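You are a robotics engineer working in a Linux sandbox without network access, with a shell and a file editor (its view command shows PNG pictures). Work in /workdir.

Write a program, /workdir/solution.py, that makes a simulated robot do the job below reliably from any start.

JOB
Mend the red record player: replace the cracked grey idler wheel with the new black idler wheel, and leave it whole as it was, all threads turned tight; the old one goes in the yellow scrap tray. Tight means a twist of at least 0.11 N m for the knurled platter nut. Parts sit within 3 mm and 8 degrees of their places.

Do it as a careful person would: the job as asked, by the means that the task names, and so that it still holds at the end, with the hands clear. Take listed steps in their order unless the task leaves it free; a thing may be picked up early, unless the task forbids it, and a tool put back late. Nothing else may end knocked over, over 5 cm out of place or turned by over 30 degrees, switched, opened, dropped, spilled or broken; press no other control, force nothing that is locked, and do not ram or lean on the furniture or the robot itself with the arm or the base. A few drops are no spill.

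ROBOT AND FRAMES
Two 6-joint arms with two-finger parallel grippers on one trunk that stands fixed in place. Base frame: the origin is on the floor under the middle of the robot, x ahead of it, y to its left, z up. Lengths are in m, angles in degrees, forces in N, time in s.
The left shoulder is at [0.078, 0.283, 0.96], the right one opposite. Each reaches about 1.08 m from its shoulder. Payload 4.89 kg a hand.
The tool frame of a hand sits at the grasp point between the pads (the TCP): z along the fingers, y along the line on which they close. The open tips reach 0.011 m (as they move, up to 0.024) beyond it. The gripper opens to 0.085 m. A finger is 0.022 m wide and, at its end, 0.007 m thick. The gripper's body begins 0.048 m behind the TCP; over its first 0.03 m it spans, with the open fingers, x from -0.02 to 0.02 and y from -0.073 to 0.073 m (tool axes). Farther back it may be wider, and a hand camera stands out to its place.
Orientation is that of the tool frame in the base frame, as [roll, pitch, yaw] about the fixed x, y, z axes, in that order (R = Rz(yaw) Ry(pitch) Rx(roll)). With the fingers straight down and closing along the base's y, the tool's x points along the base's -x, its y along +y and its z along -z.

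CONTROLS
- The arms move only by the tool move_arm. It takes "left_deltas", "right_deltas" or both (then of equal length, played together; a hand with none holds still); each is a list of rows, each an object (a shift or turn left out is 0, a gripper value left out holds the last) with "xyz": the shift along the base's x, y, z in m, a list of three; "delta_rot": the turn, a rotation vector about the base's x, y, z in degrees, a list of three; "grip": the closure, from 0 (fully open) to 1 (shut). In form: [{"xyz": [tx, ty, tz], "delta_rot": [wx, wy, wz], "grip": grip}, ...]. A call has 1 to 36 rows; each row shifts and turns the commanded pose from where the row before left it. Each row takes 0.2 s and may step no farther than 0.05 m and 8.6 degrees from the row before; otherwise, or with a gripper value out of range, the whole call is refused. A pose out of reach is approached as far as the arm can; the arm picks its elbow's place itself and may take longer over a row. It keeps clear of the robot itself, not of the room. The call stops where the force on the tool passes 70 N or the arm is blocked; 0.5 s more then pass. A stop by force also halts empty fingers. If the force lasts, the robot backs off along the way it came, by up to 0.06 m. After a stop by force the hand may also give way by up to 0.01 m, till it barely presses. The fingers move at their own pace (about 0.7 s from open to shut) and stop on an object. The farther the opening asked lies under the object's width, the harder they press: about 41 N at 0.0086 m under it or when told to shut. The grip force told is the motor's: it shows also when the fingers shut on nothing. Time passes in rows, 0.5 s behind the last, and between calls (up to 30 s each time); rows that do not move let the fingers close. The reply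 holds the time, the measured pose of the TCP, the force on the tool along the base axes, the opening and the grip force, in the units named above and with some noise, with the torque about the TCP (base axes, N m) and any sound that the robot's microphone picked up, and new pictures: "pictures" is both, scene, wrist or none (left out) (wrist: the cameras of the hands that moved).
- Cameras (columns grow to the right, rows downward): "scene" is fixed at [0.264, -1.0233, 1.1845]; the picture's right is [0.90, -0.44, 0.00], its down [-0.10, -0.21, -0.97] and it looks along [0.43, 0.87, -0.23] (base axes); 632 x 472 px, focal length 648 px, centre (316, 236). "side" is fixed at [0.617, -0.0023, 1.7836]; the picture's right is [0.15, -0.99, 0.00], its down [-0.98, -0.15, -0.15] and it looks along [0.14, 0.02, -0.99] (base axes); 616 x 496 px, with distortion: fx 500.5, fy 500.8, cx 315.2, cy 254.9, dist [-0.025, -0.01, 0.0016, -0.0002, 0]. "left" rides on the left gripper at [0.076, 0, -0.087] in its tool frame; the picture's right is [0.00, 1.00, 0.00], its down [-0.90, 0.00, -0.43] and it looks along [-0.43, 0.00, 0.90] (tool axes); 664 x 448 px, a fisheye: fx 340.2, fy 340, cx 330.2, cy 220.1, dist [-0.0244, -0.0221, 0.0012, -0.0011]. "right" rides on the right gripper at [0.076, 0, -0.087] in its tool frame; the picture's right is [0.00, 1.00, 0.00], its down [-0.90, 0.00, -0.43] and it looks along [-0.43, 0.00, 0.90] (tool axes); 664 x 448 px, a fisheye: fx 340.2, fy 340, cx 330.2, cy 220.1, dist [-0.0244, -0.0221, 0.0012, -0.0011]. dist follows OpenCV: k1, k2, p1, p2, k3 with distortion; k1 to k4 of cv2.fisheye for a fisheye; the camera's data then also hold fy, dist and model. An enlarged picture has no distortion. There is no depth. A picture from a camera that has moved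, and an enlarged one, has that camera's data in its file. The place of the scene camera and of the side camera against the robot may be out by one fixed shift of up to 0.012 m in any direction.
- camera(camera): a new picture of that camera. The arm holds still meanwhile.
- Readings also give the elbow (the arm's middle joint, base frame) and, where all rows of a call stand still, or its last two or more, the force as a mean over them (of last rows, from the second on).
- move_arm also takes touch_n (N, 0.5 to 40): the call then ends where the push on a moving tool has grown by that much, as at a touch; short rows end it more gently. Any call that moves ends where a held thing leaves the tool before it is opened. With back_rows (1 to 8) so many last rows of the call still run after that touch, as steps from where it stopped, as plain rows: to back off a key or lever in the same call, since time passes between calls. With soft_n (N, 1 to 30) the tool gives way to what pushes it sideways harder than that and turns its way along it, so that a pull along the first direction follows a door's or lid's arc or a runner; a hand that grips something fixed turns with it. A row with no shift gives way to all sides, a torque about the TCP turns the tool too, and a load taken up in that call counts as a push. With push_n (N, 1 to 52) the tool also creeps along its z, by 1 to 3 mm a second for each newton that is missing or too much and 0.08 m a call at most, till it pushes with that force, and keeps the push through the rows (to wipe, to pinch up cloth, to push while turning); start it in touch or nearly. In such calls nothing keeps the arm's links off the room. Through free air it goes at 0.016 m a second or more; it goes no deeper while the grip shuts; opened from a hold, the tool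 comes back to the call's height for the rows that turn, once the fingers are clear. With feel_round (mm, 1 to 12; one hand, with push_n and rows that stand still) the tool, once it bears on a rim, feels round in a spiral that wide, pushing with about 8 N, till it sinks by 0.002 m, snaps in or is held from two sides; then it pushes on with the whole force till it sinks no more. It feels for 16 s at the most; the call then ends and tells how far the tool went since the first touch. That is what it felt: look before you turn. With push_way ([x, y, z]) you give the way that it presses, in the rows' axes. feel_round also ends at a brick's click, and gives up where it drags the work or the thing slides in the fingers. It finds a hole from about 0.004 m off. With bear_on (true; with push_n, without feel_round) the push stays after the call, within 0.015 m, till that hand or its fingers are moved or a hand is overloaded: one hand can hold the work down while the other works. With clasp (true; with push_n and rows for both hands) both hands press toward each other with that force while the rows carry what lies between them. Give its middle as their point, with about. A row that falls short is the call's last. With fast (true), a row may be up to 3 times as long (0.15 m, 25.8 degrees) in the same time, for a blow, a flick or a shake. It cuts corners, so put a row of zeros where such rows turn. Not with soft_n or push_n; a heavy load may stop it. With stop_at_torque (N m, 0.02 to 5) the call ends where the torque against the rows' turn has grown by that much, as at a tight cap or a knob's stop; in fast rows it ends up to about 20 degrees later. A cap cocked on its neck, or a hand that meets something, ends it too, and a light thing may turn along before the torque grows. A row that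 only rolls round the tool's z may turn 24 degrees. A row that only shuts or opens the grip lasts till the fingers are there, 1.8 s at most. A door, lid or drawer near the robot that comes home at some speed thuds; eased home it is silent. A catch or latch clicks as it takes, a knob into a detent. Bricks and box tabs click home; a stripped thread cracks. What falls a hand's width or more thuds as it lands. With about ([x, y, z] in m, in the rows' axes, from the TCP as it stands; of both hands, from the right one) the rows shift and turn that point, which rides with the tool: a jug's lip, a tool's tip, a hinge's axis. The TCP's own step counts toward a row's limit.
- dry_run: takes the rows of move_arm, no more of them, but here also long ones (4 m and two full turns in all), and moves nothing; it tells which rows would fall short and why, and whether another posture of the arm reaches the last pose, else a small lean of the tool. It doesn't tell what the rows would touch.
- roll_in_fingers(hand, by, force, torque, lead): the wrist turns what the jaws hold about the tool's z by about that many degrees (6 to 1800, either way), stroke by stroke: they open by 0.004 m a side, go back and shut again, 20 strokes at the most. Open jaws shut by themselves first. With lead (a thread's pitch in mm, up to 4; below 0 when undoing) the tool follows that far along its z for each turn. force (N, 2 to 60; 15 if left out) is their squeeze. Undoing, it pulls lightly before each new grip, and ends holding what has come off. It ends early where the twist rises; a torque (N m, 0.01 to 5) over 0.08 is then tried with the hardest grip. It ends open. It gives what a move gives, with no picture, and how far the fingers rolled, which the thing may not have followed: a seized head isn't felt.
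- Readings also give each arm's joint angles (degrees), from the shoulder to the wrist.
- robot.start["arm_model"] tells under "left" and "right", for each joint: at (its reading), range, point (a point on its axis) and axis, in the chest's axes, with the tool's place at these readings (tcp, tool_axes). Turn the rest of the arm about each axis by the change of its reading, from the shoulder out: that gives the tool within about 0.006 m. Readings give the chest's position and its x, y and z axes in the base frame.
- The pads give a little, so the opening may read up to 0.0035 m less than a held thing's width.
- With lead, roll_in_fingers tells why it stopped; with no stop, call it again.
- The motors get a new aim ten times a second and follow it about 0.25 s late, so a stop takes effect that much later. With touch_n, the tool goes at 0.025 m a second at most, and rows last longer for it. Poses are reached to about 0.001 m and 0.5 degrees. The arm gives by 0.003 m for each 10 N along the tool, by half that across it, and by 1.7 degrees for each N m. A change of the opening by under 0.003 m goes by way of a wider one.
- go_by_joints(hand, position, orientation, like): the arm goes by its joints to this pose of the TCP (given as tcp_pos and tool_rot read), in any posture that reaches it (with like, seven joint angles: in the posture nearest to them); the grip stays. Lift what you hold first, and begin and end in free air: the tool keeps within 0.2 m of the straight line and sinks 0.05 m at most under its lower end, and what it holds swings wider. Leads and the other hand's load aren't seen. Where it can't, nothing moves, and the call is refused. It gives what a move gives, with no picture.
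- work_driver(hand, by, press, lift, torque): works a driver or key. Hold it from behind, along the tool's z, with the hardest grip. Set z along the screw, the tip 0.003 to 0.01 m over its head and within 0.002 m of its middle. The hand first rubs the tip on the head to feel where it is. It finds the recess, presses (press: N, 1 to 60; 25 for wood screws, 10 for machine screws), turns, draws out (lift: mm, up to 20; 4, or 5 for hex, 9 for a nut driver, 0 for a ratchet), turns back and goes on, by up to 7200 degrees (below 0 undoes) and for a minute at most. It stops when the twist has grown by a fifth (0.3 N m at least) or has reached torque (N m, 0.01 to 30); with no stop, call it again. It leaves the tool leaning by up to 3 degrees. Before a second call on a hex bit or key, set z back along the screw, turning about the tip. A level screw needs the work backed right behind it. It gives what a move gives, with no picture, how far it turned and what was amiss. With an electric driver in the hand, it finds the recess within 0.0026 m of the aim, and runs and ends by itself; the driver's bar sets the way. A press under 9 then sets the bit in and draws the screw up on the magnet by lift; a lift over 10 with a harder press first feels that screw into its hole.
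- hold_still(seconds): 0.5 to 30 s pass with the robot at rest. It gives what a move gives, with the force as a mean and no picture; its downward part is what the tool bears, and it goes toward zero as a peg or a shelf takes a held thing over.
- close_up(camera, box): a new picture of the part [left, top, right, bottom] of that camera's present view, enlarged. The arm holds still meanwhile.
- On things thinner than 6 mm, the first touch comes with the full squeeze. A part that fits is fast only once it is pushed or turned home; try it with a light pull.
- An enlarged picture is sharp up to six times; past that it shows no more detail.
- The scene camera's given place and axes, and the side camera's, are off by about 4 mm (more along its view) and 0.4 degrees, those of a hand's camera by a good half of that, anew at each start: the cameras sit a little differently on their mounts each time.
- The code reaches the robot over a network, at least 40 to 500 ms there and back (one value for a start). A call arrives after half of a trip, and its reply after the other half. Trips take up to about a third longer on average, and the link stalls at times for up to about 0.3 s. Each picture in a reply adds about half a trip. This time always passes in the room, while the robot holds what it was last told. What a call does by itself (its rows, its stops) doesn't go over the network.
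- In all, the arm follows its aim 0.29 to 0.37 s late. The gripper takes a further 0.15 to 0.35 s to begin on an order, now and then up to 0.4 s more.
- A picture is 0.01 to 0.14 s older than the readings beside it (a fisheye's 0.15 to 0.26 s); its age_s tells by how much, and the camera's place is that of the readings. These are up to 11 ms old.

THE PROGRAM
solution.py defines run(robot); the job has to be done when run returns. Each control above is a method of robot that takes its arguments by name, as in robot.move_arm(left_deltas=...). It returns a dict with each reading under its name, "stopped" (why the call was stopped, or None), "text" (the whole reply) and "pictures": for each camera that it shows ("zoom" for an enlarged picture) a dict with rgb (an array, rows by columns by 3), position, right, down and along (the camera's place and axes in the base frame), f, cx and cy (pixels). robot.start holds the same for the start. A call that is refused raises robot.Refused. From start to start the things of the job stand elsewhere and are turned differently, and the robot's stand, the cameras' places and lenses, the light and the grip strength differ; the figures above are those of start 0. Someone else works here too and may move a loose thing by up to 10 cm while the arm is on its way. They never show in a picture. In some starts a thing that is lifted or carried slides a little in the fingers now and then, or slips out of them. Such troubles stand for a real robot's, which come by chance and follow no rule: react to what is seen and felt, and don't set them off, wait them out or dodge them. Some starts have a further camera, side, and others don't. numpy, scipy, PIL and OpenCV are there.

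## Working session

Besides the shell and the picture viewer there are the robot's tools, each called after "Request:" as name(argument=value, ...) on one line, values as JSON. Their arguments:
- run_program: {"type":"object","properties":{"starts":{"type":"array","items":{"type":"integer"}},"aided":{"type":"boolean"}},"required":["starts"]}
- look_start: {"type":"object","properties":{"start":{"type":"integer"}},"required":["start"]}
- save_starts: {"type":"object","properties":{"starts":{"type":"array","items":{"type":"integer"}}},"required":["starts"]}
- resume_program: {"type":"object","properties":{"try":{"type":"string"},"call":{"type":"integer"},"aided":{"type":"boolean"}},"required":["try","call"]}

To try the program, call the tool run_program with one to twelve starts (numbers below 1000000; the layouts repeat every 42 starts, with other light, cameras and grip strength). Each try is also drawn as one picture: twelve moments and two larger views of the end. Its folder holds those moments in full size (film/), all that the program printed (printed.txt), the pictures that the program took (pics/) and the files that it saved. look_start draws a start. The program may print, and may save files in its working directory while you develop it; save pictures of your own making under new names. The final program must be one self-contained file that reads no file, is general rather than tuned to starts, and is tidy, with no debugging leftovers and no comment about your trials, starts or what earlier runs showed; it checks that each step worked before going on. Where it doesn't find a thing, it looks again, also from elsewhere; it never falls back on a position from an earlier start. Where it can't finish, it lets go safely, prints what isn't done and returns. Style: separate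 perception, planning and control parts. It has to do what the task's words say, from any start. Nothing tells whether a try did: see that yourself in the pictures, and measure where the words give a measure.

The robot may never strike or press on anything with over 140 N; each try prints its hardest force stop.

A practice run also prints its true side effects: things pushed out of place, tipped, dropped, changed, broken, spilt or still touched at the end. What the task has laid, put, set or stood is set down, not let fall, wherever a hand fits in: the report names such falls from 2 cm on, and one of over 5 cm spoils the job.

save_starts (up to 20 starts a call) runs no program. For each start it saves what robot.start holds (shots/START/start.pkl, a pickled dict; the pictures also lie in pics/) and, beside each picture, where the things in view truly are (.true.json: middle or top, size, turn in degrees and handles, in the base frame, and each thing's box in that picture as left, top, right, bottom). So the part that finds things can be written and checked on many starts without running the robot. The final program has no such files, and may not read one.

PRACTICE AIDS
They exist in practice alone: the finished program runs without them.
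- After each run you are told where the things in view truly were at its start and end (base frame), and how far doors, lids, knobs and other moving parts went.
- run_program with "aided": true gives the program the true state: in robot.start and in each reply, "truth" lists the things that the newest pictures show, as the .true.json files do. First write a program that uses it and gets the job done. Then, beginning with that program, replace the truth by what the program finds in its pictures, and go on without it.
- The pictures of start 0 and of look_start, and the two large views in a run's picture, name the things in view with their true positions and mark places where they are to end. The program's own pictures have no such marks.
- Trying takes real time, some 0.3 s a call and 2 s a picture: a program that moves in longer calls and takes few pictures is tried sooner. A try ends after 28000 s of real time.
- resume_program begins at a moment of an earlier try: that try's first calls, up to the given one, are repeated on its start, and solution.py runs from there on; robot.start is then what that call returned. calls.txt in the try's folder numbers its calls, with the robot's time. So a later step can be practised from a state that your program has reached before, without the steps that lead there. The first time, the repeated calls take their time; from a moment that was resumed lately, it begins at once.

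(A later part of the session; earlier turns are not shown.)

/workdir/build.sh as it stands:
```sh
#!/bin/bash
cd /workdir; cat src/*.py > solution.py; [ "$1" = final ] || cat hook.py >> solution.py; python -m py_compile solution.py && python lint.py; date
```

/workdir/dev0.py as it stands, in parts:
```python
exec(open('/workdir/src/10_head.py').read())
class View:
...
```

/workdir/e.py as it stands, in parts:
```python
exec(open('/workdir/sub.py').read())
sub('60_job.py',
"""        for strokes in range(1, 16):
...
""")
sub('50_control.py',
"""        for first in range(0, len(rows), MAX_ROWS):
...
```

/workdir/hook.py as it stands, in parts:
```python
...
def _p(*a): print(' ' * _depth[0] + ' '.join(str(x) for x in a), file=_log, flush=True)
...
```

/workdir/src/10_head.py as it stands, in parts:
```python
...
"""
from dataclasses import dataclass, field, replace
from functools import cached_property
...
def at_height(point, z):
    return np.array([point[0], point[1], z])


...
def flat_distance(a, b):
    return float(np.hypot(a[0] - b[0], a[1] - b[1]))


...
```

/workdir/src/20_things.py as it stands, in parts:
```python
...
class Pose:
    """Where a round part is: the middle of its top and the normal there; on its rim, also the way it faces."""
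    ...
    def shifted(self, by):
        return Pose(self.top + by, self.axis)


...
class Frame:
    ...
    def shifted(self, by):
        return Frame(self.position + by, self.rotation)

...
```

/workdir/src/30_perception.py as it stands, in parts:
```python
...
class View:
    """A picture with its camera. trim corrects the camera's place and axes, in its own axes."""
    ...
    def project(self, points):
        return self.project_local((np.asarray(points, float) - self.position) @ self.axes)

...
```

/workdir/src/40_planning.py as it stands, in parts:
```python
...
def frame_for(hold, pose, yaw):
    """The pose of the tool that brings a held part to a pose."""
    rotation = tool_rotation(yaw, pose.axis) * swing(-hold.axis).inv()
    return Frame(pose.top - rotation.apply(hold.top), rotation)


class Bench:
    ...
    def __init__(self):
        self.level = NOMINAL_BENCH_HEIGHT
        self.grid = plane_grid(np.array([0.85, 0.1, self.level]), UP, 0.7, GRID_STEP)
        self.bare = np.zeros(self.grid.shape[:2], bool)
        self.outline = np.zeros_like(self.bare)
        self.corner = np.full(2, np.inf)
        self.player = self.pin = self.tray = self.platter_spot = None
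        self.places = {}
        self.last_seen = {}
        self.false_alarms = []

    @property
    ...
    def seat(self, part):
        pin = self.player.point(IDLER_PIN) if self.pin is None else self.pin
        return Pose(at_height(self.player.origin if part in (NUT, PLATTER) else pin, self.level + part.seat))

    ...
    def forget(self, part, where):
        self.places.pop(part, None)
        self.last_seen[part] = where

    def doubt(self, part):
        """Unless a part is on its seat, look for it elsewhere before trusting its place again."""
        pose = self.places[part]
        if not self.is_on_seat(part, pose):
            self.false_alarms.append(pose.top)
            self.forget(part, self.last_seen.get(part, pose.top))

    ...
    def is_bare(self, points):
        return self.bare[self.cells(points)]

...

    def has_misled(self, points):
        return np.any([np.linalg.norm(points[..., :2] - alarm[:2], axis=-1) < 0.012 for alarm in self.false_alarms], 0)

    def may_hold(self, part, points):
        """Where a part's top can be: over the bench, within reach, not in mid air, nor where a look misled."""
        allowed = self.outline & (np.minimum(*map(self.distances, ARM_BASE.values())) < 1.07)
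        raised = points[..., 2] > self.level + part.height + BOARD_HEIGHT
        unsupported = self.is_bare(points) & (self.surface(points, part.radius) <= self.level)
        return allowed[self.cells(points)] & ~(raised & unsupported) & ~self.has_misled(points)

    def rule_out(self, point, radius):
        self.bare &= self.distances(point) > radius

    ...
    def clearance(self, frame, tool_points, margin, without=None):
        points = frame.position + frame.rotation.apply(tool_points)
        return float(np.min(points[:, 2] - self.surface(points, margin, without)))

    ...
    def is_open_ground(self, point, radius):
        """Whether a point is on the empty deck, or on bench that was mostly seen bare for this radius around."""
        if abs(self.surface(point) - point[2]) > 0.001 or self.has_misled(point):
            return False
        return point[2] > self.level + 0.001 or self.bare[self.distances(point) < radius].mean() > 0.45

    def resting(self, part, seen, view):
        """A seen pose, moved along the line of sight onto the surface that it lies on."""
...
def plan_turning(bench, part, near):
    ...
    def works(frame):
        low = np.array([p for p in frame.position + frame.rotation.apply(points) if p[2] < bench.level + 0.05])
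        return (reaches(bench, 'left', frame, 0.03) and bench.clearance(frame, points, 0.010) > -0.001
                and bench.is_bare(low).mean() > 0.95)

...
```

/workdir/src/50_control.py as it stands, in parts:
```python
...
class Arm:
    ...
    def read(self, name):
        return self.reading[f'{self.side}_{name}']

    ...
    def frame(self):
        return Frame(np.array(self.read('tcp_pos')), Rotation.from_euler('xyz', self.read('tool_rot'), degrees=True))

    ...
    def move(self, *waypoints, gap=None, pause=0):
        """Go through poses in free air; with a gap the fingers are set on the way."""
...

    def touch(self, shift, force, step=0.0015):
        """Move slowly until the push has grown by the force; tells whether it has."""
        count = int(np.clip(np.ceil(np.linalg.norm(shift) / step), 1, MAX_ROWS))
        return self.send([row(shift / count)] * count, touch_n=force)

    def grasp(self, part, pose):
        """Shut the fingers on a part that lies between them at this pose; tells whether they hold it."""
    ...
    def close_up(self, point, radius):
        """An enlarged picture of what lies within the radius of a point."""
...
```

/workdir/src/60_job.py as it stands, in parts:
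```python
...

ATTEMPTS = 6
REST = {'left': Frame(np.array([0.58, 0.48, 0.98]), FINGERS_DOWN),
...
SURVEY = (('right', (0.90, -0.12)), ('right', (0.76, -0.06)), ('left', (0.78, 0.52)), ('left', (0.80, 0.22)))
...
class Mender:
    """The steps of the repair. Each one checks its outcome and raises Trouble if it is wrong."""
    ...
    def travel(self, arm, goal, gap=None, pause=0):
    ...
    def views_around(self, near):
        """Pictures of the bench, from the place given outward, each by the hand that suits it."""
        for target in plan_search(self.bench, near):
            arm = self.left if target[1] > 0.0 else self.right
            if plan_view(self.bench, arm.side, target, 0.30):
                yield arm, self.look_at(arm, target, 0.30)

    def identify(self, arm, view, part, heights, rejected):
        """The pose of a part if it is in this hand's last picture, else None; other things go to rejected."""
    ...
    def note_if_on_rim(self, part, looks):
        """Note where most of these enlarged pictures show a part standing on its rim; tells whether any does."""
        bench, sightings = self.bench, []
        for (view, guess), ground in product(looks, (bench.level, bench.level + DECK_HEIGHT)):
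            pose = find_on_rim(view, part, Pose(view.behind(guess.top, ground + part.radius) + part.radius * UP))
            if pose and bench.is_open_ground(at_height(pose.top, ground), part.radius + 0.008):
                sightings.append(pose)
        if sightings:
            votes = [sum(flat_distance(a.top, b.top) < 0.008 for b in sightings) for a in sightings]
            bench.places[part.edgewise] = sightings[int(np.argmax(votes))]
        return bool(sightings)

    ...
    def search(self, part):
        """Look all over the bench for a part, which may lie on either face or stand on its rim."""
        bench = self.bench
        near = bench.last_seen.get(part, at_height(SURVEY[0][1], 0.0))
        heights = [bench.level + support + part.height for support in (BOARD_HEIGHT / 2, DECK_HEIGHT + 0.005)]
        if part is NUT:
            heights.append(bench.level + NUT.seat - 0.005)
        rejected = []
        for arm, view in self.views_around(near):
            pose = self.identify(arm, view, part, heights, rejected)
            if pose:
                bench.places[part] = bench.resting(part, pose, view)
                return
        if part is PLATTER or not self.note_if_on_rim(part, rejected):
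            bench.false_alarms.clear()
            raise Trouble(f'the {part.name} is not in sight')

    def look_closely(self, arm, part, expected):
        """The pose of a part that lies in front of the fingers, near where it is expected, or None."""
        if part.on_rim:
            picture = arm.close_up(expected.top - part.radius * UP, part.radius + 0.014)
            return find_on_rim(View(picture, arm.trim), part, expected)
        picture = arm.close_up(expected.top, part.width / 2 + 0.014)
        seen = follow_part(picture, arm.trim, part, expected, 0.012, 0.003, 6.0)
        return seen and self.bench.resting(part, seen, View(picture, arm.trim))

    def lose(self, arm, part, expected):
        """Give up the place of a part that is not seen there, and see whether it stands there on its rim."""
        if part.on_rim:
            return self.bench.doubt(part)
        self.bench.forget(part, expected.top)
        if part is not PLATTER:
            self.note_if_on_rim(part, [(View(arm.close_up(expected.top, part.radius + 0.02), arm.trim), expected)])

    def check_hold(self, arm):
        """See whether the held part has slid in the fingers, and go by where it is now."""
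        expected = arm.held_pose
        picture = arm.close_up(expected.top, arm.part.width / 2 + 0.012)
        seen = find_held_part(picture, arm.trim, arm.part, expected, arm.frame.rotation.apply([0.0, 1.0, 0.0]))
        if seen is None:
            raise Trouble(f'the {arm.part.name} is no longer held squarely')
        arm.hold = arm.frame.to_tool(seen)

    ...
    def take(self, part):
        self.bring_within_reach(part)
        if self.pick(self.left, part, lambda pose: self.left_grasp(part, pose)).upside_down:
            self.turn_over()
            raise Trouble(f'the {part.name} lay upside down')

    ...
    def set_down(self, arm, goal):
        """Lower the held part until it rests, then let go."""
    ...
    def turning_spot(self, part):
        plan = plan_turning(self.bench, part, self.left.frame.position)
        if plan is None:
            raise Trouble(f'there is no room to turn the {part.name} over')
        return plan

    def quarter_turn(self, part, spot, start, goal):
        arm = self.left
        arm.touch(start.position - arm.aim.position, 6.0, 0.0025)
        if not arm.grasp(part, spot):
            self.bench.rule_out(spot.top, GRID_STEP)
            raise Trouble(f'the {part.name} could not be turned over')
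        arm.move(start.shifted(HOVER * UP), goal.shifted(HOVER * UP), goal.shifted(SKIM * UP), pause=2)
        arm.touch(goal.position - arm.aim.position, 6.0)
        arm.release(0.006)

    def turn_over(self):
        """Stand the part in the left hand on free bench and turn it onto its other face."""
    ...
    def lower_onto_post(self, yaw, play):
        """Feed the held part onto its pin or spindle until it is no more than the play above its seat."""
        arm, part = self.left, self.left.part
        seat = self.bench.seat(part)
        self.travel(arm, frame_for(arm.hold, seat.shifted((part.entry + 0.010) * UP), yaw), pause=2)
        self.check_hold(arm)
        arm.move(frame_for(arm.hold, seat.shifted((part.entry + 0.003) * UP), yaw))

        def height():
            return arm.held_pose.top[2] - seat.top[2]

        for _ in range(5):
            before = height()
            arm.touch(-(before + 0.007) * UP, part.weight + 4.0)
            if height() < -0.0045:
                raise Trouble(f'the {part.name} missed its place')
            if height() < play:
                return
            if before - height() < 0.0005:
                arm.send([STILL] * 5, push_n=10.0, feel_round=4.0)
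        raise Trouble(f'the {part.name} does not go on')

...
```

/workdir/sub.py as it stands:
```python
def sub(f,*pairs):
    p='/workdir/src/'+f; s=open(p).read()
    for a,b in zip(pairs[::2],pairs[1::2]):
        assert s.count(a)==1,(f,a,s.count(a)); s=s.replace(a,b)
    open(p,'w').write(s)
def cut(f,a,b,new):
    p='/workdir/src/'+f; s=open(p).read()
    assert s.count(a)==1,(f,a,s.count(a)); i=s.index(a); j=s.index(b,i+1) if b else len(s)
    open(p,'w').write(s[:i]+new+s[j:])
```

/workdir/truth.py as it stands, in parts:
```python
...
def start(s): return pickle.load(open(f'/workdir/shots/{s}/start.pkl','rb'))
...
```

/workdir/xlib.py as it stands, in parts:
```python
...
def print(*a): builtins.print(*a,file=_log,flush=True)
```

```bash
cd /workdir && cat > solution.py <<'EOF'
import numpy as np
def run(robot):
    r = robot.start
    goal = np.array([0.8574, 0.2207, 0.862])
    def show(tag, r): print(tag, (np.array(r['left_tcp_pos']) - goal).round(4) * 1000, r['left_contact_force'])
    show('start', r)
    r = robot.move_arm(left_deltas=[{'xyz': [0, 0, 0.0033]}]); show('up', r)
    for i in range(2):
        r = robot.move_arm(left_deltas=[{}, {}]); show('still', r)
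    for i in range(4):
        d = goal - r['left_tcp_pos']
        r = robot.move_arm(left_deltas=[{'xyz': list(d / 2)}] * 2); show('full', r)
    for k in range(5):
        r = robot.move_arm(left_deltas=[{'xyz': [0, 0, 0.01]}] * 2)
        r = robot.move_arm(left_deltas=[{'xyz': [0, 0, -0.01]}] * 2); show('updown', r)
        r = robot.move_arm(left_deltas=[{}, {}]); show('  still', r)
        for i in range(2):
            d = goal - r['left_tcp_pos']
            r = robot.move_arm(left_deltas=[{'xyz': list(d * 0.15)}] * 2); show('  third', r)
EOF
```

```text
(no output)
```

Request:
resume_program(try="034_start1038", call=250, aided=true)

```text
start 1038: the program ran to its end; ended at 537 s after 32 calls; force stops 0; side effects: player nut is still touched; picture: runs/036_start1038/film.png
truly, at the start (base frame, m): red record player middle [0.848, 0.19, 0.78], turned -109.0 degrees; black idler wheel middle [0.909, -0.153, 0.743], turned -51.0 degrees; record platter middle [0.859, 0.22, 0.802], turned -109.0 degrees; knurled platter nut middle [0.859, 0.22, 0.828], turned -109.0 degrees; player scrap top [0.741, -0.117, 0.734], turned -77.0 degrees; yellow scrap tray middle [0.741, -0.117, 0.744], turned -77.0 degrees
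truly, at the end (base frame, m): red record player middle [0.848, 0.19, 0.78], turned -109.0 degrees; record platter middle [0.859, 0.22, 0.802], turned -109.0 degrees; knurled platter nut middle [0.858, 0.22, 0.837], turned 72.0 degrees; cracked grey idler wheel middle [0.744, -0.119, 0.738], turned -128.0 degrees; player scrap top [0.741, -0.117, 0.734], turned -77.0 degrees; record player leaflet middle [1.146, 0.1, 0.863], turned -92.0 degrees; red t-shirt middle [1.096, 0.423, 0.76], its own corners (two of the hem, then the upper outer ends) [[1.064, 0.412, 0.739], [1.09, 0.405, 0.731], [1.154, 0.337, 0.731], [1.069, 0.523, 0.732]], the middle of its top edge [1.14, 0.44, 0.732], 21% lying open; new spares board middle [0.89, -0.114, 0.734], turned -88.0 degrees; yellow scrap tray middle [0.741, -0.117, 0.744], turned -77.0 degrees
start [ 0.1  2.1 -0.5] [0.5, -0.8, -1.2]
up [-0.6  1.4  3.6] [-0.5, -0.7, 0.0]
still [-0.5  1.4  3.4] [-0.7, -0.2, 0.0]
still [-0.5  1.4  3.5] [-0.4, 0.2, 0.3]
full [0.4 0.6 0.2] [0.8, 0.3, 0.1]
full [ 0.1 -0.4  0.3] [0.1, -0.2, -1.0]
full [ 0.  -0.4  0.3] [-0.8, 0.0, -0.3]
full [ 0.   0.  -0.5] [2.8, -0.1, -0.4]
updown [ 0.  -0.4 -0.6] [0.9, -0.4, -0.7]
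  still [ 0.  -0.5 -0.6] [2.7, 1.9, -0.4]
  third [-0.1 -0.2 -0.7] [3.0, 0.4, 0.6]
  third [-0.1 -0.2 -0.7] [2.6, -0.1, -0.5]
updown [-0.3  1.   2. ] [-0.2, -0.3, -0.1]
  still [-0.2  0.9  1.6] [-0.2, -0.5, 0.3]
  third [-0.6 -0.1  0.2] [-0.2, -0.3, -0.2]
  third [-0.5  0.  -1. ] [1.3, 0.2, 0.2]
updown [-0.7  0.5 -1.8] [1.8, -0.3, -0.8]
  still [-0.7  0.4 -1.8] [0.9, 0.4, -2.9]
  third [-0.7  0.5 -1.8] [-2.1, -2.5, -2.6]
  third [-0.3  0.7  0.6] [-0.3, 0.2, -0.4]
updown [ 0.2 -1.1  0.7] [0.8, -0.7, -0.6]
  still [ 0.3 -1.1  0.3] [-0.5, -0.1, -0.4]
  third [-0.1 -0.2  0.3] [0.3, 0.3, -1.1]
  third [-0.1 -0.3  0.3] [-0.3, 0.0, -0.4]
updown [1.4 0.4 1.1] [0.9, -0.5, -1.0]
  still [1.4 0.5 1.1] [1.0, -0.8, -0.6]
  third [ 0.  -0.2 -0.3] [1.2, -0.4, -0.5]
  third [ 0.  -0.3 -0.3] [1.0, 1.6, -0.3]
```

```bash
cd /workdir && cat sub.py && python - <<'EOF'
exec(open('/workdir/sub.py').read())
sub('40_planning.py', "bench.clearance(frame, points, 0.010) > -0.001\n                and bench.is_bare(low)", "bench.clearance(frame, points, 0.025) > -0.001\n                and bench.is_bare(low)")
sub('40_planning.py', "        self.false_alarms = []\n", "        self.false_alarms = defaultdict(list)\n")
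sub('40_planning.py', "self.false_alarms.append(pose.top)", "self.false_alarms[part].append(pose.top)")
sub('40_planning.py', """    def has_misled(self, points):
        return np.any([np.linalg.norm(points[..., :2] - alarm[:2], axis=-1) < 0.012 for alarm in self.false_alarms], 0)
""", """    def has_misled(self, part, points):
        gaps = [np.linalg.norm(points[..., :2] - alarm[:2], axis=-1) for alarm in self.false_alarms[part]]
        return np.any(np.less(gaps, 0.012), axis=0)
""")
sub('40_planning.py', "~self.has_misled(points)", "~self.has_misled(part, points)")
sub('40_planning.py', " > 0.001 or self.has_misled(point):", " > 0.001:")
sub('10_head.py', "from dataclasses import", "from collections import defaultdict\nfrom dataclasses import")
sub('60_job.py', """            if pose and bench.is_open_ground(at_height(pose.top, ground), part.radius + 0.008):
                sightings.append(pose)
""", """            if (pose and bench.is_open_ground(at_height(pose.top, ground), part.radius + 0.008)
                    and not bench.has_misled(part.edgewise, pose.top)):
                sightings.append(pose)
""")
sub('60_job.py', """        near = bench.last_seen.get(part, at_height(SURVEY[0][1], 0.0))
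""", """        near = at_height(bench.last_seen.get(part, SURVEY[0][1]), bench.level + part.radius)
""")
sub('60_job.py', """        for arm, view in self.views_around(near):
            pose = self.identify(arm, view, part, heights, rejected)
            if pose:
                bench.places[part] = bench.resting(part, pose, view)
                return
        if part is PLATTER or not self.note_if_on_rim(part, rejected):
            bench.false_alarms.clear()
""", """        for arm, view in self.views_around(near):
            pose = self.identify(arm, view, part, heights, rejected)
            if pose:
                bench.places[part] = bench.resting(part, pose, view)
                return
            if np.linalg.norm(view.project(near) - view.centre) < view.focal[0] / 2:
                rejected.insert(0, (View(arm.close_up(near, part.radius + 0.02), arm.trim), Pose(near)))
        if part is PLATTER or not self.note_if_on_rim(part, rejected):
            bench.false_alarms.clear()
""")
cut('60_job.py', "    def lose(self", "    def check_hold(self", "")
EOF
grep -n "lose\b" -B3 -A3 src/60_job.py; grep -n "def check_hold" -B6 src/60_job.py
```

```text
def sub(f,*pairs):
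    p='/workdir/src/'+f; s=open(p).read()
    for a,b in zip(pairs[::2],pairs[1::2]):
        assert s.count(a)==1,(f,a,s.count(a)); s=s.replace(a,b)
    open(p,'w').write(s)
def cut(f,a,b,new):
    p='/workdir/src/'+f; s=open(p).read()
    assert s.count(a)==1,(f,a,s.count(a)); i=s.index(a); j=s.index(b,i+1) if b else len(s)
    open(p,'w').write(s[:i]+new+s[j:])
207-            self.travel(arm, backed_off(grasp), part.width + FINGER_ROOM, pause=2)
208-            pose = self.look_closely(arm, part, expected)
209-            if pose is None:
210:                self.lose(arm, part, expected)
211-                raise Trouble(f'the {part.name} is not where it was')
212-            bench.places[part] = pose
213-            if np.linalg.norm(pose.top - expected.top) < 0.008 and angle_between(pose.axis, expected.axis) < 8:
181-            picture = arm.close_up(expected.top - part.radius * UP, part.radius + 0.014)
182-            return find_on_rim(View(picture, arm.trim), part, expected)
183-        picture = arm.close_up(expected.top, part.width / 2 + 0.014)
184-        seen = follow_part(picture, arm.trim, part, expected, 0.012, 0.003, 6.0)
185-        return seen and self.bench.resting(part, seen, View(picture, arm.trim))
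186-
187:    def check_hold(self, arm):
```

```bash
cd /workdir && python - <<'EOF'
exec(open('/workdir/sub.py').read())
sub('60_job.py', """                self.lose(arm, part, expected)
""", """                if part.on_rim:
                    bench.doubt(part)
                else:
                    bench.forget(part, expected.top)
""")
sub('60_job.py', """        if not arm.grasp(part, spot):
            self.bench.rule_out(spot.top, GRID_STEP)""", """        if np.linalg.norm(arm.frame.position - start.position) > 0.004 or not arm.grasp(part, spot):
            self.bench.rule_out(spot.top, GRID_STEP)""")
sub('60_job.py', """        arm.move(frame_for(arm.hold, seat.shifted((part.entry + 0.003) * UP), yaw))
""", """        arm.settle(frame_for(arm.hold, seat.shifted((part.entry + 0.003) * UP), yaw))
""")
sub('50_control.py', """    def touch(self, shift""", """    def settle(self, goal):
        \"\"\"Go to a pose and correct what is left of the error sideways.\"\"\"
        for _ in range(4):
            self.move(goal)
            if flat_distance(self.frame.position, goal.position) < 0.0008:
                return

    def touch(self, shift""")
sub('60_job.py', "ATTEMPTS = 6", "ATTEMPTS = 12")
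EOF
./build.sh; cat flip.py; cat rim.py; cat inject.py
```

```text
unused: [] long lines: [] lines 1603
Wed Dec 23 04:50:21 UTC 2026

# ---- practice only: turn parts over after they were stood on the bench ----
def _flip(self, part):
    _p('HARNESS FLIP', part.name)
    self.take(part)
    try: self.turn_over()
    except Trouble: self.free_hands()
    if BACK:
        self.travel(self.left, plan_view(self.bench, 'left', self.bench.places[part].top, 0.16), pause=2)
        self.left.close_up(self.bench.places[part].top, 0.04)
        self.take(part); self.left.move(self.left.aim.shifted(0.03 * UP), pause=2)
        try: self.check_hold(self.left)
        except Trouble: pass
        self.turn_over()
    _p('HARNESS END')
_steps0 = Mender.steps
def _steps(self):
    out = []
    for name, step in _steps0(self):
        out.append((name, step))
        part = {'bring the black idler wheel near': NEW_WHEEL, 'take off the platter nut': NUT, 'take off the idler cap': CAP}.get(name)
        if part and part.name in FLIPS: out.append(('flip', lambda part=part: _flip(self, part)))
    return out
Mender.steps = _steps

# ---- practice only: stand parts on their rims after they were stood on the bench ----
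def _rim(self, part):
    _p('HARNESS RIM', part.name)
    self.take(part); arm = self.left
    spot, (take, on_rim, *_) = self.turning_spot(part)
    self.set_down(arm, frame_for(arm.hold, spot, self.bench.work_yaw))
    self.travel(arm, take.shifted(0.02 * UP), part.width + FINGER_ROOM, pause=2)
    self.quarter_turn(part, spot, take, on_rim)
    arm.move(arm.aim.shifted(0.06 * UP))
    self.bench.forget(part, spot.top + [0.03, -0.02, 0])
    _p('HARNESS END')
_steps0 = Mender.steps
def _steps(self):
    out = []
    for name, step in _steps0(self):
        out.append((name, step))
        part = {'bring the black idler wheel near': NEW_WHEEL, 'take off the platter nut': NUT, 'take off the idler cap': CAP}.get(name)
        if part: out += [('rim', lambda part=part: _rim(self, part)), ('find it', lambda part=part: self.bring_within_reach(part))]
    return out
Mender.steps = _steps

_qt = Mender.quarter_turn
def _qt2(self, part, spot, start, goal):
    try: return _qt(self, part, spot, start, goal)
    except Trouble:
        for cam in ('scene', 'side'):
            if cam in self.left.robot.start['pictures']:
                v = View(self.left.robot.start['pictures'][cam]); c = v.project(start.position + 0.03 * UP); h = 0.13 / v.pixel_size(start.position)
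                self.left.robot.close_up(camera=cam, box=[int(max(x, 0)) for x in (*(c - h), *(c + h))])
        raise
Mender.quarter_turn = _qt2


# ---- practice only: let parts go in mid-carry ----
_rng = [None]; _seen = {}
_send0 = Arm.send
def _send(self, rows, **o):
    if _rng[0] is None: _rng[0] = np.random.default_rng(int(abs(self.robot.start['left_contact_force'][0] * 1e3 + self.robot.start['pictures']['left']['rgb'].sum())) + SEED)
    r = _rng[0]
    if self.part and not o and len(rows) >= 7 and sum(np.linalg.norm(x.get('xyz', 0)) for x in rows) > 0.06 and _seen.get(self.part.name, 0) < LIMIT.get(self.part.name, 0) and r.random() < P_DROP:
        _seen[self.part.name] = _seen.get(self.part.name, 0) + 1
        k = int(r.integers(1, len(rows) - 4)); rows = [dict(x) for x in rows[:k + 3]]
        rows[k].update(grip_row(self.part.width + 0.012))
        part = self.part; self.part = None; _send0(self, rows); self.part = part
        _p('INJECT', part.name, _s(self.held_pose))
        if 1:
            t = self.robot.camera(camera='scene').get('truth') or []
            for x in t:
                if x['name'].endswith({'platter': 'record platter', 'platter nut': 'nut', 'idler cap': 'cap'}.get(part.name, part.name)): _p('   LANDED', x['name'], x.get('centre'), x.get('foot_top_z'))
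        return _send0(self, [grip_row(0.0)])
    return _send0(self, rows, **o)
Arm.send = _send
```

```bash
cd /workdir && cat > both.py <<'EOF'

# ---- practice only: flip or stand on rim ----
def _flip(self, part):
    _p('HARNESS FLIP', part.name)
    self.take(part)
    self.turn_over()
    _p('HARNESS END')
def _rim(self, part, off):
    _p('HARNESS RIM', part.name)
    self.take(part); arm = self.left
    spot, (take, on_rim, *_) = self.turning_spot(part)
    self.set_down(arm, frame_for(arm.hold, spot, self.bench.work_yaw))
    self.travel(arm, take.shifted(0.02 * UP), part.width + FINGER_ROOM, pause=2)
    self.quarter_turn(part, spot, take, on_rim)
    arm.move(arm.aim.shifted(0.06 * UP))
    if off: self.bench.forget(part, spot.top + [0.03, -0.02, 0])
    _p('HARNESS END')
_steps0 = Mender.steps
def _steps(self):
    out = []; k = int(self.left.first_view.rgb.sum()) % 4
    for name, step in _steps0(self):
        out.append((name, step))
        part = {'put on the platter': NUT, 'put on the black idler wheel': CAP}.get(name)
        if part:
            out.append(('harness', (lambda part=part: _flip(self, part)) if (part is NUT) == (k % 2 == 0) else (lambda part=part: _rim(self, part, k // 2))))
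    return out
Mender.steps = _steps
EOF
./build.sh; cat both.py >> solution.py; sed -i 's/grep -h "TROUBLE\\|leant/grep -h "HARNESS [FR]\\|TROUBLE\\|leant/' rep.sh; cat rep.sh
```

```text
unused: [] long lines: [] lines 1603
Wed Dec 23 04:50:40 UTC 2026
#!/bin/bash
cd /workdir; n=${1:-$(ls runs | tail -1 | cut -c1-3)}
for d in runs/${n}_*; do echo "== ${d#runs/}: $(grep -h "HARNESS [FR]\|TROUBLE\|leant\|INJECT\|Error" $d/log.txt | sed 's/^ *//; s/!! TROUBLE the //; s/@call /@/; s/^\(#[0-9]*\).*\(the [a-z]* [a-z]* leant[^|]*\).*/\1 \2/; s/INJECT \([a-z ]*\) P.*/[\1]/' | cut -c1-70 | tr '\n' ';')"; done
```

Request:
run_program(starts=[1038,1009,1010,1011,1012,1013,1014,1015,1016,1029,1033,1035], aided=true)

```text
start 1038: the program ran to its end; ended at 821 s after 383 calls; force stops 0; side effects: none; picture: runs/037_start1038/film.png
truly, at the start (base frame, m): red record player middle [0.848, 0.19, 0.78], turned -109.0 degrees; black idler wheel middle [0.909, -0.153, 0.743], turned -51.0 degrees; record platter middle [0.859, 0.22, 0.802], turned -109.0 degrees; knurled platter nut middle [0.859, 0.22, 0.828], turned -109.0 degrees; player scrap top [0.741, -0.117, 0.734], turned -77.0 degrees; yellow scrap tray middle [0.741, -0.117, 0.744], turned -77.0 degrees
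truly, at the end (base frame, m): red record player middle [0.848, 0.19, 0.78], turned -109.0 degrees; black idler wheel middle [0.806, 0.194, 0.787], turned -36.0 degrees; record platter middle [0.858, 0.22, 0.802], turned -109.0 degrees; knurled platter nut middle [0.859, 0.22, 0.828], turned 47.0 degrees; cracked grey idler wheel middle [0.743, -0.12, 0.738], turned -128.0 degrees; player scrap top [0.741, -0.117, 0.734], turned -77.0 degrees; yellow scrap tray middle [0.741, -0.117, 0.744], turned -77.0 degrees

start 1009: the program ran to its end; ended at 863 s after 393 calls; force stops 0; side effects: none; picture: runs/037_start1009/film.png
truly, at the start (base frame, m): red record player middle [0.843, 0.26, 0.78], turned -122.0 degrees; black idler wheel middle [1.005, -0.012, 0.743], turned 112.0 degrees; record platter middle [0.86, 0.287, 0.802], turned -122.0 degrees; knurled platter nut middle [0.86, 0.287, 0.828], turned -122.0 degrees; player scrap top [0.768, -0.034, 0.734], turned -86.0 degrees; yellow scrap tray middle [0.768, -0.034, 0.744], turned -86.0 degrees
truly, at the end (base frame, m): red record player middle [0.843, 0.26, 0.78], turned -122.0 degrees; black idler wheel middle [0.803, 0.274, 0.787], turned 124.0 degrees; record platter middle [0.86, 0.287, 0.802], turned -122.0 degrees; knurled platter nut middle [0.86, 0.287, 0.828], turned -179.0 degrees; cracked grey idler wheel middle [0.771, -0.036, 0.738], turned -133.0 degrees; player scrap top [0.768, -0.034, 0.734], turned -86.0 degrees

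start 1010: the program ran to its end; ended at 896 s after 411 calls; force stops 0; side effects: none; picture: runs/037_start1010/film.png
truly, at the start (base frame, m): red record player middle [0.877, 0.137, 0.78], turned -46.0 degrees; black idler wheel middle [0.967, -0.117, 0.734], turned -116.0 degrees; record platter middle [0.855, 0.16, 0.802], turned -46.0 degrees; knurled platter nut middle [0.855, 0.16, 0.828], turned -46.0 degrees; player scrap top [0.767, -0.233, 0.734], turned -113.0 degrees; yellow scrap tray middle [0.767, -0.233, 0.744], turned -113.0 degrees
truly, at the end (base frame, m): red record player middle [0.877, 0.137, 0.78], turned -46.0 degrees; black idler wheel middle [0.854, 0.102, 0.787], turned -115.0 degrees; record platter middle [0.855, 0.16, 0.802], turned -46.0 degrees; knurled platter nut middle [0.855, 0.16, 0.828], turned 107.0 degrees; cracked grey idler wheel middle [0.773, -0.243, 0.738], turned -133.0 degrees; player scrap top [0.767, -0.233, 0.734], turned -113.0 degrees; yellow scrap tray middle [0.767, -0.233, 0.744], turned -113.0 degrees

start 1011: the program ran to its end; ended at 956 s after 386 calls; force stops 0; side effects: none; picture: runs/037_start1011/film.png
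truly, at the start (base frame, m): red record player middle [0.761, 0.161, 0.78], turned -91.0 degrees; black idler wheel middle [0.931, -0.001, 0.734], turned -121.0 degrees; record platter middle [0.761, 0.193, 0.802], turned -91.0 degrees; knurled platter nut middle [0.761, 0.193, 0.828], turned -91.0 degrees; player scrap top [0.731, -0.072, 0.734], turned -106.0 degrees; yellow scrap tray middle [0.731, -0.072, 0.744], turned -106.0 degrees; new spares board middle [0.894, -0.146, 0.734], turned -86.0 degrees
truly, at the end (base frame, m): red record player middle [0.761, 0.161, 0.78], turned -91.0 degrees; black idler wheel middle [0.719, 0.152, 0.787], turned -128.0 degrees; record platter middle [0.761, 0.192, 0.802], turned -91.0 degrees; white idler cap middle [0.72, 0.152, 0.797], turned -59.0 degrees; knurled platter nut middle [0.761, 0.193, 0.828], turned 37.0 degrees; cracked grey idler wheel middle [0.733, -0.075, 0.738], turned -127.0 degrees; player scrap top [0.731, -0.072, 0.734], turned -106.0 degrees

start 1012: the program ran to its end; ended at 913 s after 391 calls; force stops 0; side effects: none; picture: runs/037_start1012/film.png
truly, at the start (base frame, m): red record player middle [0.891, 0.138, 0.78], turned -78.0 degrees; black idler wheel middle [0.9, -0.249, 0.743], turned 135.0 degrees; record platter middle [0.885, 0.169, 0.802], turned -78.0 degrees; knurled platter nut middle [0.885, 0.169, 0.828], turned -78.0 degrees; player scrap top [0.756, -0.15, 0.734], turned -104.0 degrees; yellow scrap tray middle [0.756, -0.15, 0.744], turned -104.0 degrees
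truly, at the end (base frame, m): red record player middle [0.891, 0.138, 0.78], turned -78.0 degrees; black idler wheel middle [0.853, 0.12, 0.787], turned 154.0 degrees; record platter middle [0.885, 0.169, 0.802], turned -78.0 degrees; white idler cap middle [0.853, 0.12, 0.797], turned -54.0 degrees; knurled platter nut middle [0.885, 0.169, 0.828], turned 63.0 degrees; cracked grey idler wheel middle [0.758, -0.153, 0.738], turned -129.0 degrees; player scrap top [0.756, -0.15, 0.734], turned -104.0 degrees; yellow scrap tray middle [0.756, -0.15, 0.744], turned -104.0 degrees

start 1013: the program ran to its end; ended at 1195 s after 548 calls; force stops 0; side effects: none; picture: runs/037_start1013/film.png
truly, at the start (base frame, m): red record player middle [0.818, 0.167, 0.78], turned -80.0 degrees; black idler wheel middle [0.956, -0.163, 0.742], turned -101.0 degrees; record platter middle [0.812, 0.199, 0.802], turned -80.0 degrees; knurled platter nut middle [0.812, 0.199, 0.828], turned -80.0 degrees; player scrap top [0.732, -0.154, 0.734], turned -111.0 degrees; yellow scrap tray middle [0.732, -0.154, 0.744], turned -111.0 degrees; new spares board middle [0.897, -0.186, 0.734], turned -92.0 degrees
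truly, at the end (base frame, m): red record player middle [0.818, 0.167, 0.78], turned -80.0 degrees; black idler wheel middle [0.779, 0.151, 0.787], turned -89.0 degrees; record platter middle [0.812, 0.199, 0.802], turned -80.0 degrees; knurled platter nut middle [0.813, 0.199, 0.828], turned 64.0 degrees; cracked grey idler wheel middle [0.733, -0.155, 0.738], turned -131.0 degrees; player scrap top [0.732, -0.154, 0.734], turned -111.0 degrees; yellow scrap tray middle [0.732, -0.154, 0.744], turned -111.0 degrees

start 1014: the program ran to its end; ended at 1315 s after 503 calls; force stops 0; side effects: none; picture: runs/037_start1014/film.png
truly, at the start (base frame, m): red record player middle [0.825, 0.13, 0.78], turned -51.0 degrees; black idler wheel middle [0.837, -0.239, 0.742], turned 81.0 degrees; record platter middle [0.805, 0.155, 0.802], turned -51.0 degrees; knurled platter nut middle [0.805, 0.155, 0.828], turned -51.0 degrees; player scrap top [0.693, -0.197, 0.734], turned -108.0 degrees; yellow scrap tray middle [0.693, -0.197, 0.744], turned -108.0 degrees
truly, at the end (base frame, m): red record player middle [0.825, 0.13, 0.78], turned -51.0 degrees; black idler wheel middle [0.799, 0.097, 0.787], turned 90.0 degrees; record platter middle [0.805, 0.155, 0.802], turned -51.0 degrees; knurled platter nut middle [0.805, 0.155, 0.828], turned 108.0 degrees; cracked grey idler wheel middle [0.696, -0.201, 0.738], turned -140.0 degrees; player scrap top [0.693, -0.197, 0.734], turned -108.0 degrees; yellow scrap tray middle [0.693, -0.197, 0.744], turned -108.0 degrees

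start 1015: the program ran to its end; ended at 993 s after 395 calls; force stops 0; side effects: none; picture: runs/037_start1015/film.png
truly, at the start (base frame, m): red record player middle [0.851, 0.225, 0.78], turned -110.0 degrees; black idler wheel middle [0.901, -0.147, 0.743], turned 121.0 degrees; record platter middle [0.862, 0.255, 0.802], turned -110.0 degrees; knurled platter nut middle [0.862, 0.255, 0.828], turned -110.0 degrees; player scrap top [0.749, -0.105, 0.734], turned -108.0 degrees; yellow scrap tray middle [0.749, -0.105, 0.744], turned -108.0 degrees; new spares board middle [0.942, -0.174, 0.734], turned -102.0 degrees
truly, at the end (base frame, m): red record player middle [0.851, 0.226, 0.78], turned -110.0 degrees; black idler wheel middle [0.809, 0.231, 0.787], turned 130.0 degrees; record platter middle [0.861, 0.255, 0.802], turned -109.0 degrees; knurled platter nut middle [0.862, 0.256, 0.828], turned 17.0 degrees; cracked grey idler wheel middle [0.752, -0.105, 0.738], turned -127.0 degrees; player scrap top [0.749, -0.105, 0.734], turned -108.0 degrees

start 1016: the program did not end by itself; ended at 549 s after 268 calls; force stops 0; side effects: none; picture: runs/037_start1016/film.png
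truly, at the start (base frame, m): red record player middle [0.839, 0.129, 0.78], turned -54.0 degrees; black idler wheel middle [0.917, -0.126, 0.743], turned -112.0 degrees; record platter middle [0.82, 0.155, 0.802], turned -54.0 degrees; knurled platter nut middle [0.82, 0.155, 0.828], turned -54.0 degrees; player scrap top [0.75, -0.155, 0.734], turned -102.0 degrees; yellow scrap tray middle [0.75, -0.155, 0.744], turned -102.0 degrees
truly, at the end (base frame, m): red record player middle [0.839, 0.129, 0.78], turned -54.0 degrees; black idler wheel middle [0.811, 0.097, 0.787], turned -105.0 degrees; record platter middle [0.727, 0.349, 0.748], turned -53.0 degrees; white idler cap middle [0.666, -0.059, 0.738], turned -3.0 degrees; knurled platter nut middle [0.69, 0.071, 0.736], turned -21.0 degrees; cracked grey idler wheel middle [0.753, -0.16, 0.738], turned -129.0 degrees; player scrap top [0.75, -0.155, 0.734], turned -102.0 degrees; yellow scrap tray middle [0.75, -0.155, 0.744], turned -102.0 degrees; new spares board middle [0.89, -0.136, 0.734], turned -90.0 degrees

start 1029: the program ran to its end; ended at 1057 s after 447 calls; force stops 0; side effects: none; picture: runs/037_start1029/film.png
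truly, at the start (base frame, m): red record player middle [0.792, 0.322, 0.78], turned -110.0 degrees; black idler wheel middle [0.858, -0.052, 0.743], turned -132.0 degrees; record platter middle [0.803, 0.352, 0.802], turned -110.0 degrees; knurled platter nut middle [0.803, 0.352, 0.828], turned -110.0 degrees; player scrap top [0.714, 0.022, 0.734], turned -75.0 degrees; yellow scrap tray middle [0.714, 0.022, 0.744], turned -75.0 degrees
truly, at the end (base frame, m): red record player middle [0.792, 0.322, 0.78], turned -109.0 degrees; black idler wheel middle [0.75, 0.327, 0.787], turned -132.0 degrees; record platter middle [0.803, 0.352, 0.802], turned -109.0 degrees; knurled platter nut middle [0.803, 0.352, 0.828], turned 33.0 degrees; cracked grey idler wheel middle [0.716, 0.021, 0.738], turned -121.0 degrees; player scrap top [0.714, 0.022, 0.734], turned -75.0 degrees

start 1033: the program ran to its end; ended at 735 s after 327 calls; force stops 0; side effects: none; picture: runs/037_start1033/film.png
truly, at the start (base frame, m): red record player middle [0.909, 0.255, 0.78], turned -63.0 degrees; black idler wheel middle [0.923, -0.083, 0.743], turned -80.0 degrees; record platter middle [0.894, 0.283, 0.802], turned -63.0 degrees; knurled platter nut middle [0.894, 0.283, 0.828], turned -63.0 degrees; player scrap top [0.763, -0.073, 0.734], turned -74.0 degrees; yellow scrap tray middle [0.763, -0.073, 0.744], turned -74.0 degrees; new spares board middle [0.933, -0.06, 0.734], turned -62.0 degrees
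truly, at the end (base frame, m): red record player middle [0.909, 0.255, 0.78], turned -63.0 degrees; black idler wheel middle [0.876, 0.228, 0.787], turned -72.0 degrees; record platter middle [0.894, 0.283, 0.802], turned -62.0 degrees; white idler cap middle [0.876, 0.228, 0.797], turned 3.0 degrees; knurled platter nut middle [0.894, 0.283, 0.828], turned 63.0 degrees; cracked grey idler wheel middle [0.764, -0.074, 0.738], turned -124.0 degrees; player scrap top [0.763, -0.073, 0.734], turned -74.0 degrees

start 1035: the program ran to its end; ended at 890 s after 383 calls; force stops 0; side effects: none; picture: runs/037_start1035/film.png
truly, at the start (base frame, m): red record player middle [0.913, 0.291, 0.78], turned -79.0 degrees; black idler wheel middle [1.021, -0.122, 0.743], turned 71.0 degrees; record platter middle [0.906, 0.322, 0.802], turned -79.0 degrees; knurled platter nut middle [0.906, 0.322, 0.828], turned -79.0 degrees; player scrap top [0.79, -0.038, 0.734], turned -98.0 degrees; yellow scrap tray middle [0.79, -0.038, 0.744], turned -98.0 degrees
truly, at the end (base frame, m): red record player middle [0.913, 0.291, 0.78], turned -79.0 degrees; black idler wheel middle [0.874, 0.274, 0.787], turned 83.0 degrees; record platter middle [0.906, 0.323, 0.802], turned -79.0 degrees; knurled platter nut middle [0.906, 0.323, 0.828], turned 71.0 degrees; cracked grey idler wheel middle [0.793, -0.038, 0.738], turned -121.0 degrees; player scrap top [0.79, -0.038, 0.734], turned -98.0 degrees
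truly, parts that move: brown mailing carton front bottom flap turns from 90 (shut) to 0 (open) degrees: 0 at the start, 0 to 0 on the way, 0 at the end
```

```bash
cd /workdir && ./rep.sh 037
```

```text
== 037_start1009: platter nut slipped out of the fingers @77;HARNESS FLIP idler cap;idler cap lay upside down @184;HARNESS RIM platter nut;platter nut is not where it was @231;platter nut lay upside down @336;
== 037_start1010: platter slipped out of the fingers @87;black idler wheel is not where it was @129;HARNESS FLIP idler cap;!! TROUBLE there is no room to turn the idler cap over @152;HARNESS FLIP idler cap;idler cap lay upside down @202;HARNESS RIM platter nut;platter nut lay upside down @352;
== 037_start1011: HARNESS RIM idler cap;idler cap is not where it was @147;idler cap lay upside down @255;HARNESS FLIP platter nut;platter nut lay upside down @328;
== 037_start1012: HARNESS RIM idler cap;idler cap lay upside down @253;platter is not where it was @272;HARNESS FLIP platter nut;platter nut lay upside down @332;
== 037_start1013: HARNESS FLIP idler cap;idler cap could not be turned over @141;HARNESS FLIP idler cap;idler cap lay upside down @186;HARNESS RIM platter nut;platter nut slipped out of the fingers @221;HARNESS RIM platter nut;platter nut is not where it was @240;HARNESS RIM platter nut;platter nut is not where it was @346;platter nut slipped out of the fingers @444;platter nut slipped out of the fingers @462;platter nut lay upside down @489;
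== 037_start1014: HARNESS FLIP idler cap;idler cap lay upside down @175;HARNESS RIM platter nut;platter nut is not where it was @300;platter nut lay upside down @410;platter nut slipped out of the fingers @417;platter nut lay upside down @444;
== 037_start1015: HARNESS RIM idler cap;idler cap is not where it was @147;idler cap lay upside down @255;HARNESS FLIP platter nut;platter nut lay upside down @326;
== 037_start1016: HARNESS RIM idler cap;idler cap could not be turned over @150;HARNESS RIM idler cap;idler cap is not where it was @169;
== 037_start1029: HARNESS FLIP idler cap;idler cap lay upside down @177;HARNESS RIM platter nut;platter nut is not where it was @222;platter nut lies where no hand can take it @248;platter nut lies where no hand can take it @283;platter nut lay upside down @389;
== 037_start1033: HARNESS RIM idler cap;idler cap is not where it was @146;idler cap lay upside down @172;idler cap is not seen on its seat @190;HARNESS FLIP platter nut;platter nut lay upside down @270;
== 037_start1035: HARNESS FLIP idler cap;idler cap lay upside down @174;HARNESS RIM platter nut;platter nut lay upside down @325;
== 037_start1038: HARNESS RIM idler cap;idler cap is not where it was @148;idler cap lay upside down @252;HARNESS FLIP platter nut;platter nut lay upside down @326;
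```

```bash
cd /workdir && cat runs/037_start1016/printed.txt | tail; tail -5 runs/037_start1016/calls.txt | cut -c1-200; grep -v "\. fit" runs/037_start1016/log.txt | tail -30 | cut -c1-170; ls -la runs/037_start1016 | head -20; du -sh runs; df -h /workdir | tail -1; free -m
```

```text
264 538.4 s move_arm
265 540.1 s move_arm
266 546.3 s move_arm
267 547.7 s move_arm
268 549.1 s move_arm
     #251 t513 l 3 {'touch_n': 6.0} F[667.6 -42.2 752.9] y87 t55 f [0.1, -0.5, 1.3] tz 0.02 gap 15.7  
     #252 t515 l 1  F[667.3 -41.9 752.8] y87 t55 f [-0.9, 0.7, 3.1] tz 0.0 gap 21.4  
    #253 t516 l 2  F[666.4 -42.1 789. ] y87 t55 f [-0.8, 0.4, 0.0] tz 0.03 gap 21.4  
  > pick left idler cap .
   > approach left idler cap .
    #254 t520 l 15  F[666.5 -60.1 790.8] y36 t0 f [-0.1, 0.5, -0.6] tz -0.01 gap 30.6  
    > look_closely left idler cap P[666.  -60.  739.6] t0.0 f87
     #255 close_up {'camera': 'left', 'box': [284, 194, 379, 289]}
        T white idler cap [0.669, -0.053, 0.735] [0.73, 0.74]
     = follow_part P[667.2 -54.5 740.3] t0.6
    = look_closely P[667.5 -54.2 739.6] t0.0
    #256 t522 l 4  F[668.7 -53.7 767.8] y37 t0 f [-0.3, -0.1, 0.0] tz 0.0 gap 30.6  
    #257 t524 l 5 {'touch_n': 4.0} F[667.9 -54.5 756.5] y37 t0 f [0.4, 0.0, 0.2] tz -0.01 gap 30.6  
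   = approach P[667.5 -54.2 739.6] t0.0
   #258 t525 l 2  F[667.9 -54.4 756.5] y37 t0 f [-0.6, 0.5, -0.3] tz -0.03 gap 15.3  
  = pick P[667.5 -54.2 739.6] t0.0
  > turn_over
   > turning_spot idler cap
   = turning_spot [P[666.  -60.  739.6] t0.0 f87, [F[665.2 -72.9 756.3] y87 t35, F[667.3 -38.3 753. ] y87 t55, F[666.3 -55.  761.2] y87 t10]]
   > set_down left F[666.2 -59.9 756.5] y36 t0
    #259 t527 l 6  F[666.7 -59.5 768.6] y36 t0 f [-0.4, 0.0, -0.1] tz 0.01 gap 15.3  
    #260 t530 l 12 {'touch_n': 3.0} F[665.9 -60.6 756.5] y36 t0 f [0.7, -0.4, 1.2] tz 0.0 gap 15.3 stopped in row 11 (left hand): the force on the tool changed by as much
    #261 t531 l 1  F[665.4 -60.6 756.3] y36 t0 f [-0.9, -0.2, -0.2] tz -0.04 gap 29.2  
    #262 t532 l 2  F[665.1 -59.7 791.8] y36 t0 f [0.5, -0.6, 0.5] tz 0.02 gap 29.2  
   #263 t536 l 13  F[665.1 -74.  777.3] y86 t35 f [0.2, -0.5, -0.3] tz 0.02 gap 29.2  
   > quarter_turn idler cap P[666.  -60.  739.6] t0.0 f87 F[665.2 -72.9 756.3] y87 t35 F[667.3 -38.3 753. ] y87 t55
    #264 t538 l 9 {'touch_n': 6.0} F[666.2 -73.  755.9] y86 t35 f [0.4, 0.5, -0.3] tz -0.01 gap 29.2  
    #265 t540 l 2  F[666.3 -73.  756.3] y86 t35 f [0.6, 0.9, 1.7] tz 0.03 gap 14.8  
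    #266 t546 l 27  F[664.6 -38.3 757.6] y87 t55 f [-0.5, -0.5, -0.2] tz -0.03 gap 14.8  
    #267 t548 l 3 {'touch_n': 6.0} F[666.3 -38.8 752.9] y87 t55 f [0.5, 0.0, 0.7] tz 0.01 gap 14.8  
total 6584
drwxr-xr-x   4 agent agent    4096 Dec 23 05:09 .
drwxr-xr-x 158 agent agent    4096 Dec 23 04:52 ..
-rw-r--r--   1 agent agent    5432 Jan  1  1970 calls.txt
drwxr-xr-x   2 agent agent    4096 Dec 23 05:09 film
-rw-r--r--   1 agent agent 1635116 Jan  1  1970 film.png
-rw-r--r--   1 agent agent   66811 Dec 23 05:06 log.txt
-rw-r--r--   1 agent agent 4922700 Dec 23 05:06 looks.pkl
drwxr-xr-x   2 agent agent    4096 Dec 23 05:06 pics
-rw-r--r--   1 agent agent       0 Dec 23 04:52 printed.txt
-rw-r--r--   1 agent agent   81826 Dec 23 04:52 solution.py
5.4G	runs
/dev/vda        252G  6.9G   75G   9% /
               total        used        free      shared  buff/cache   available
Mem:            3984         373        3504          13         341        3611
Swap:              0           0           0
```

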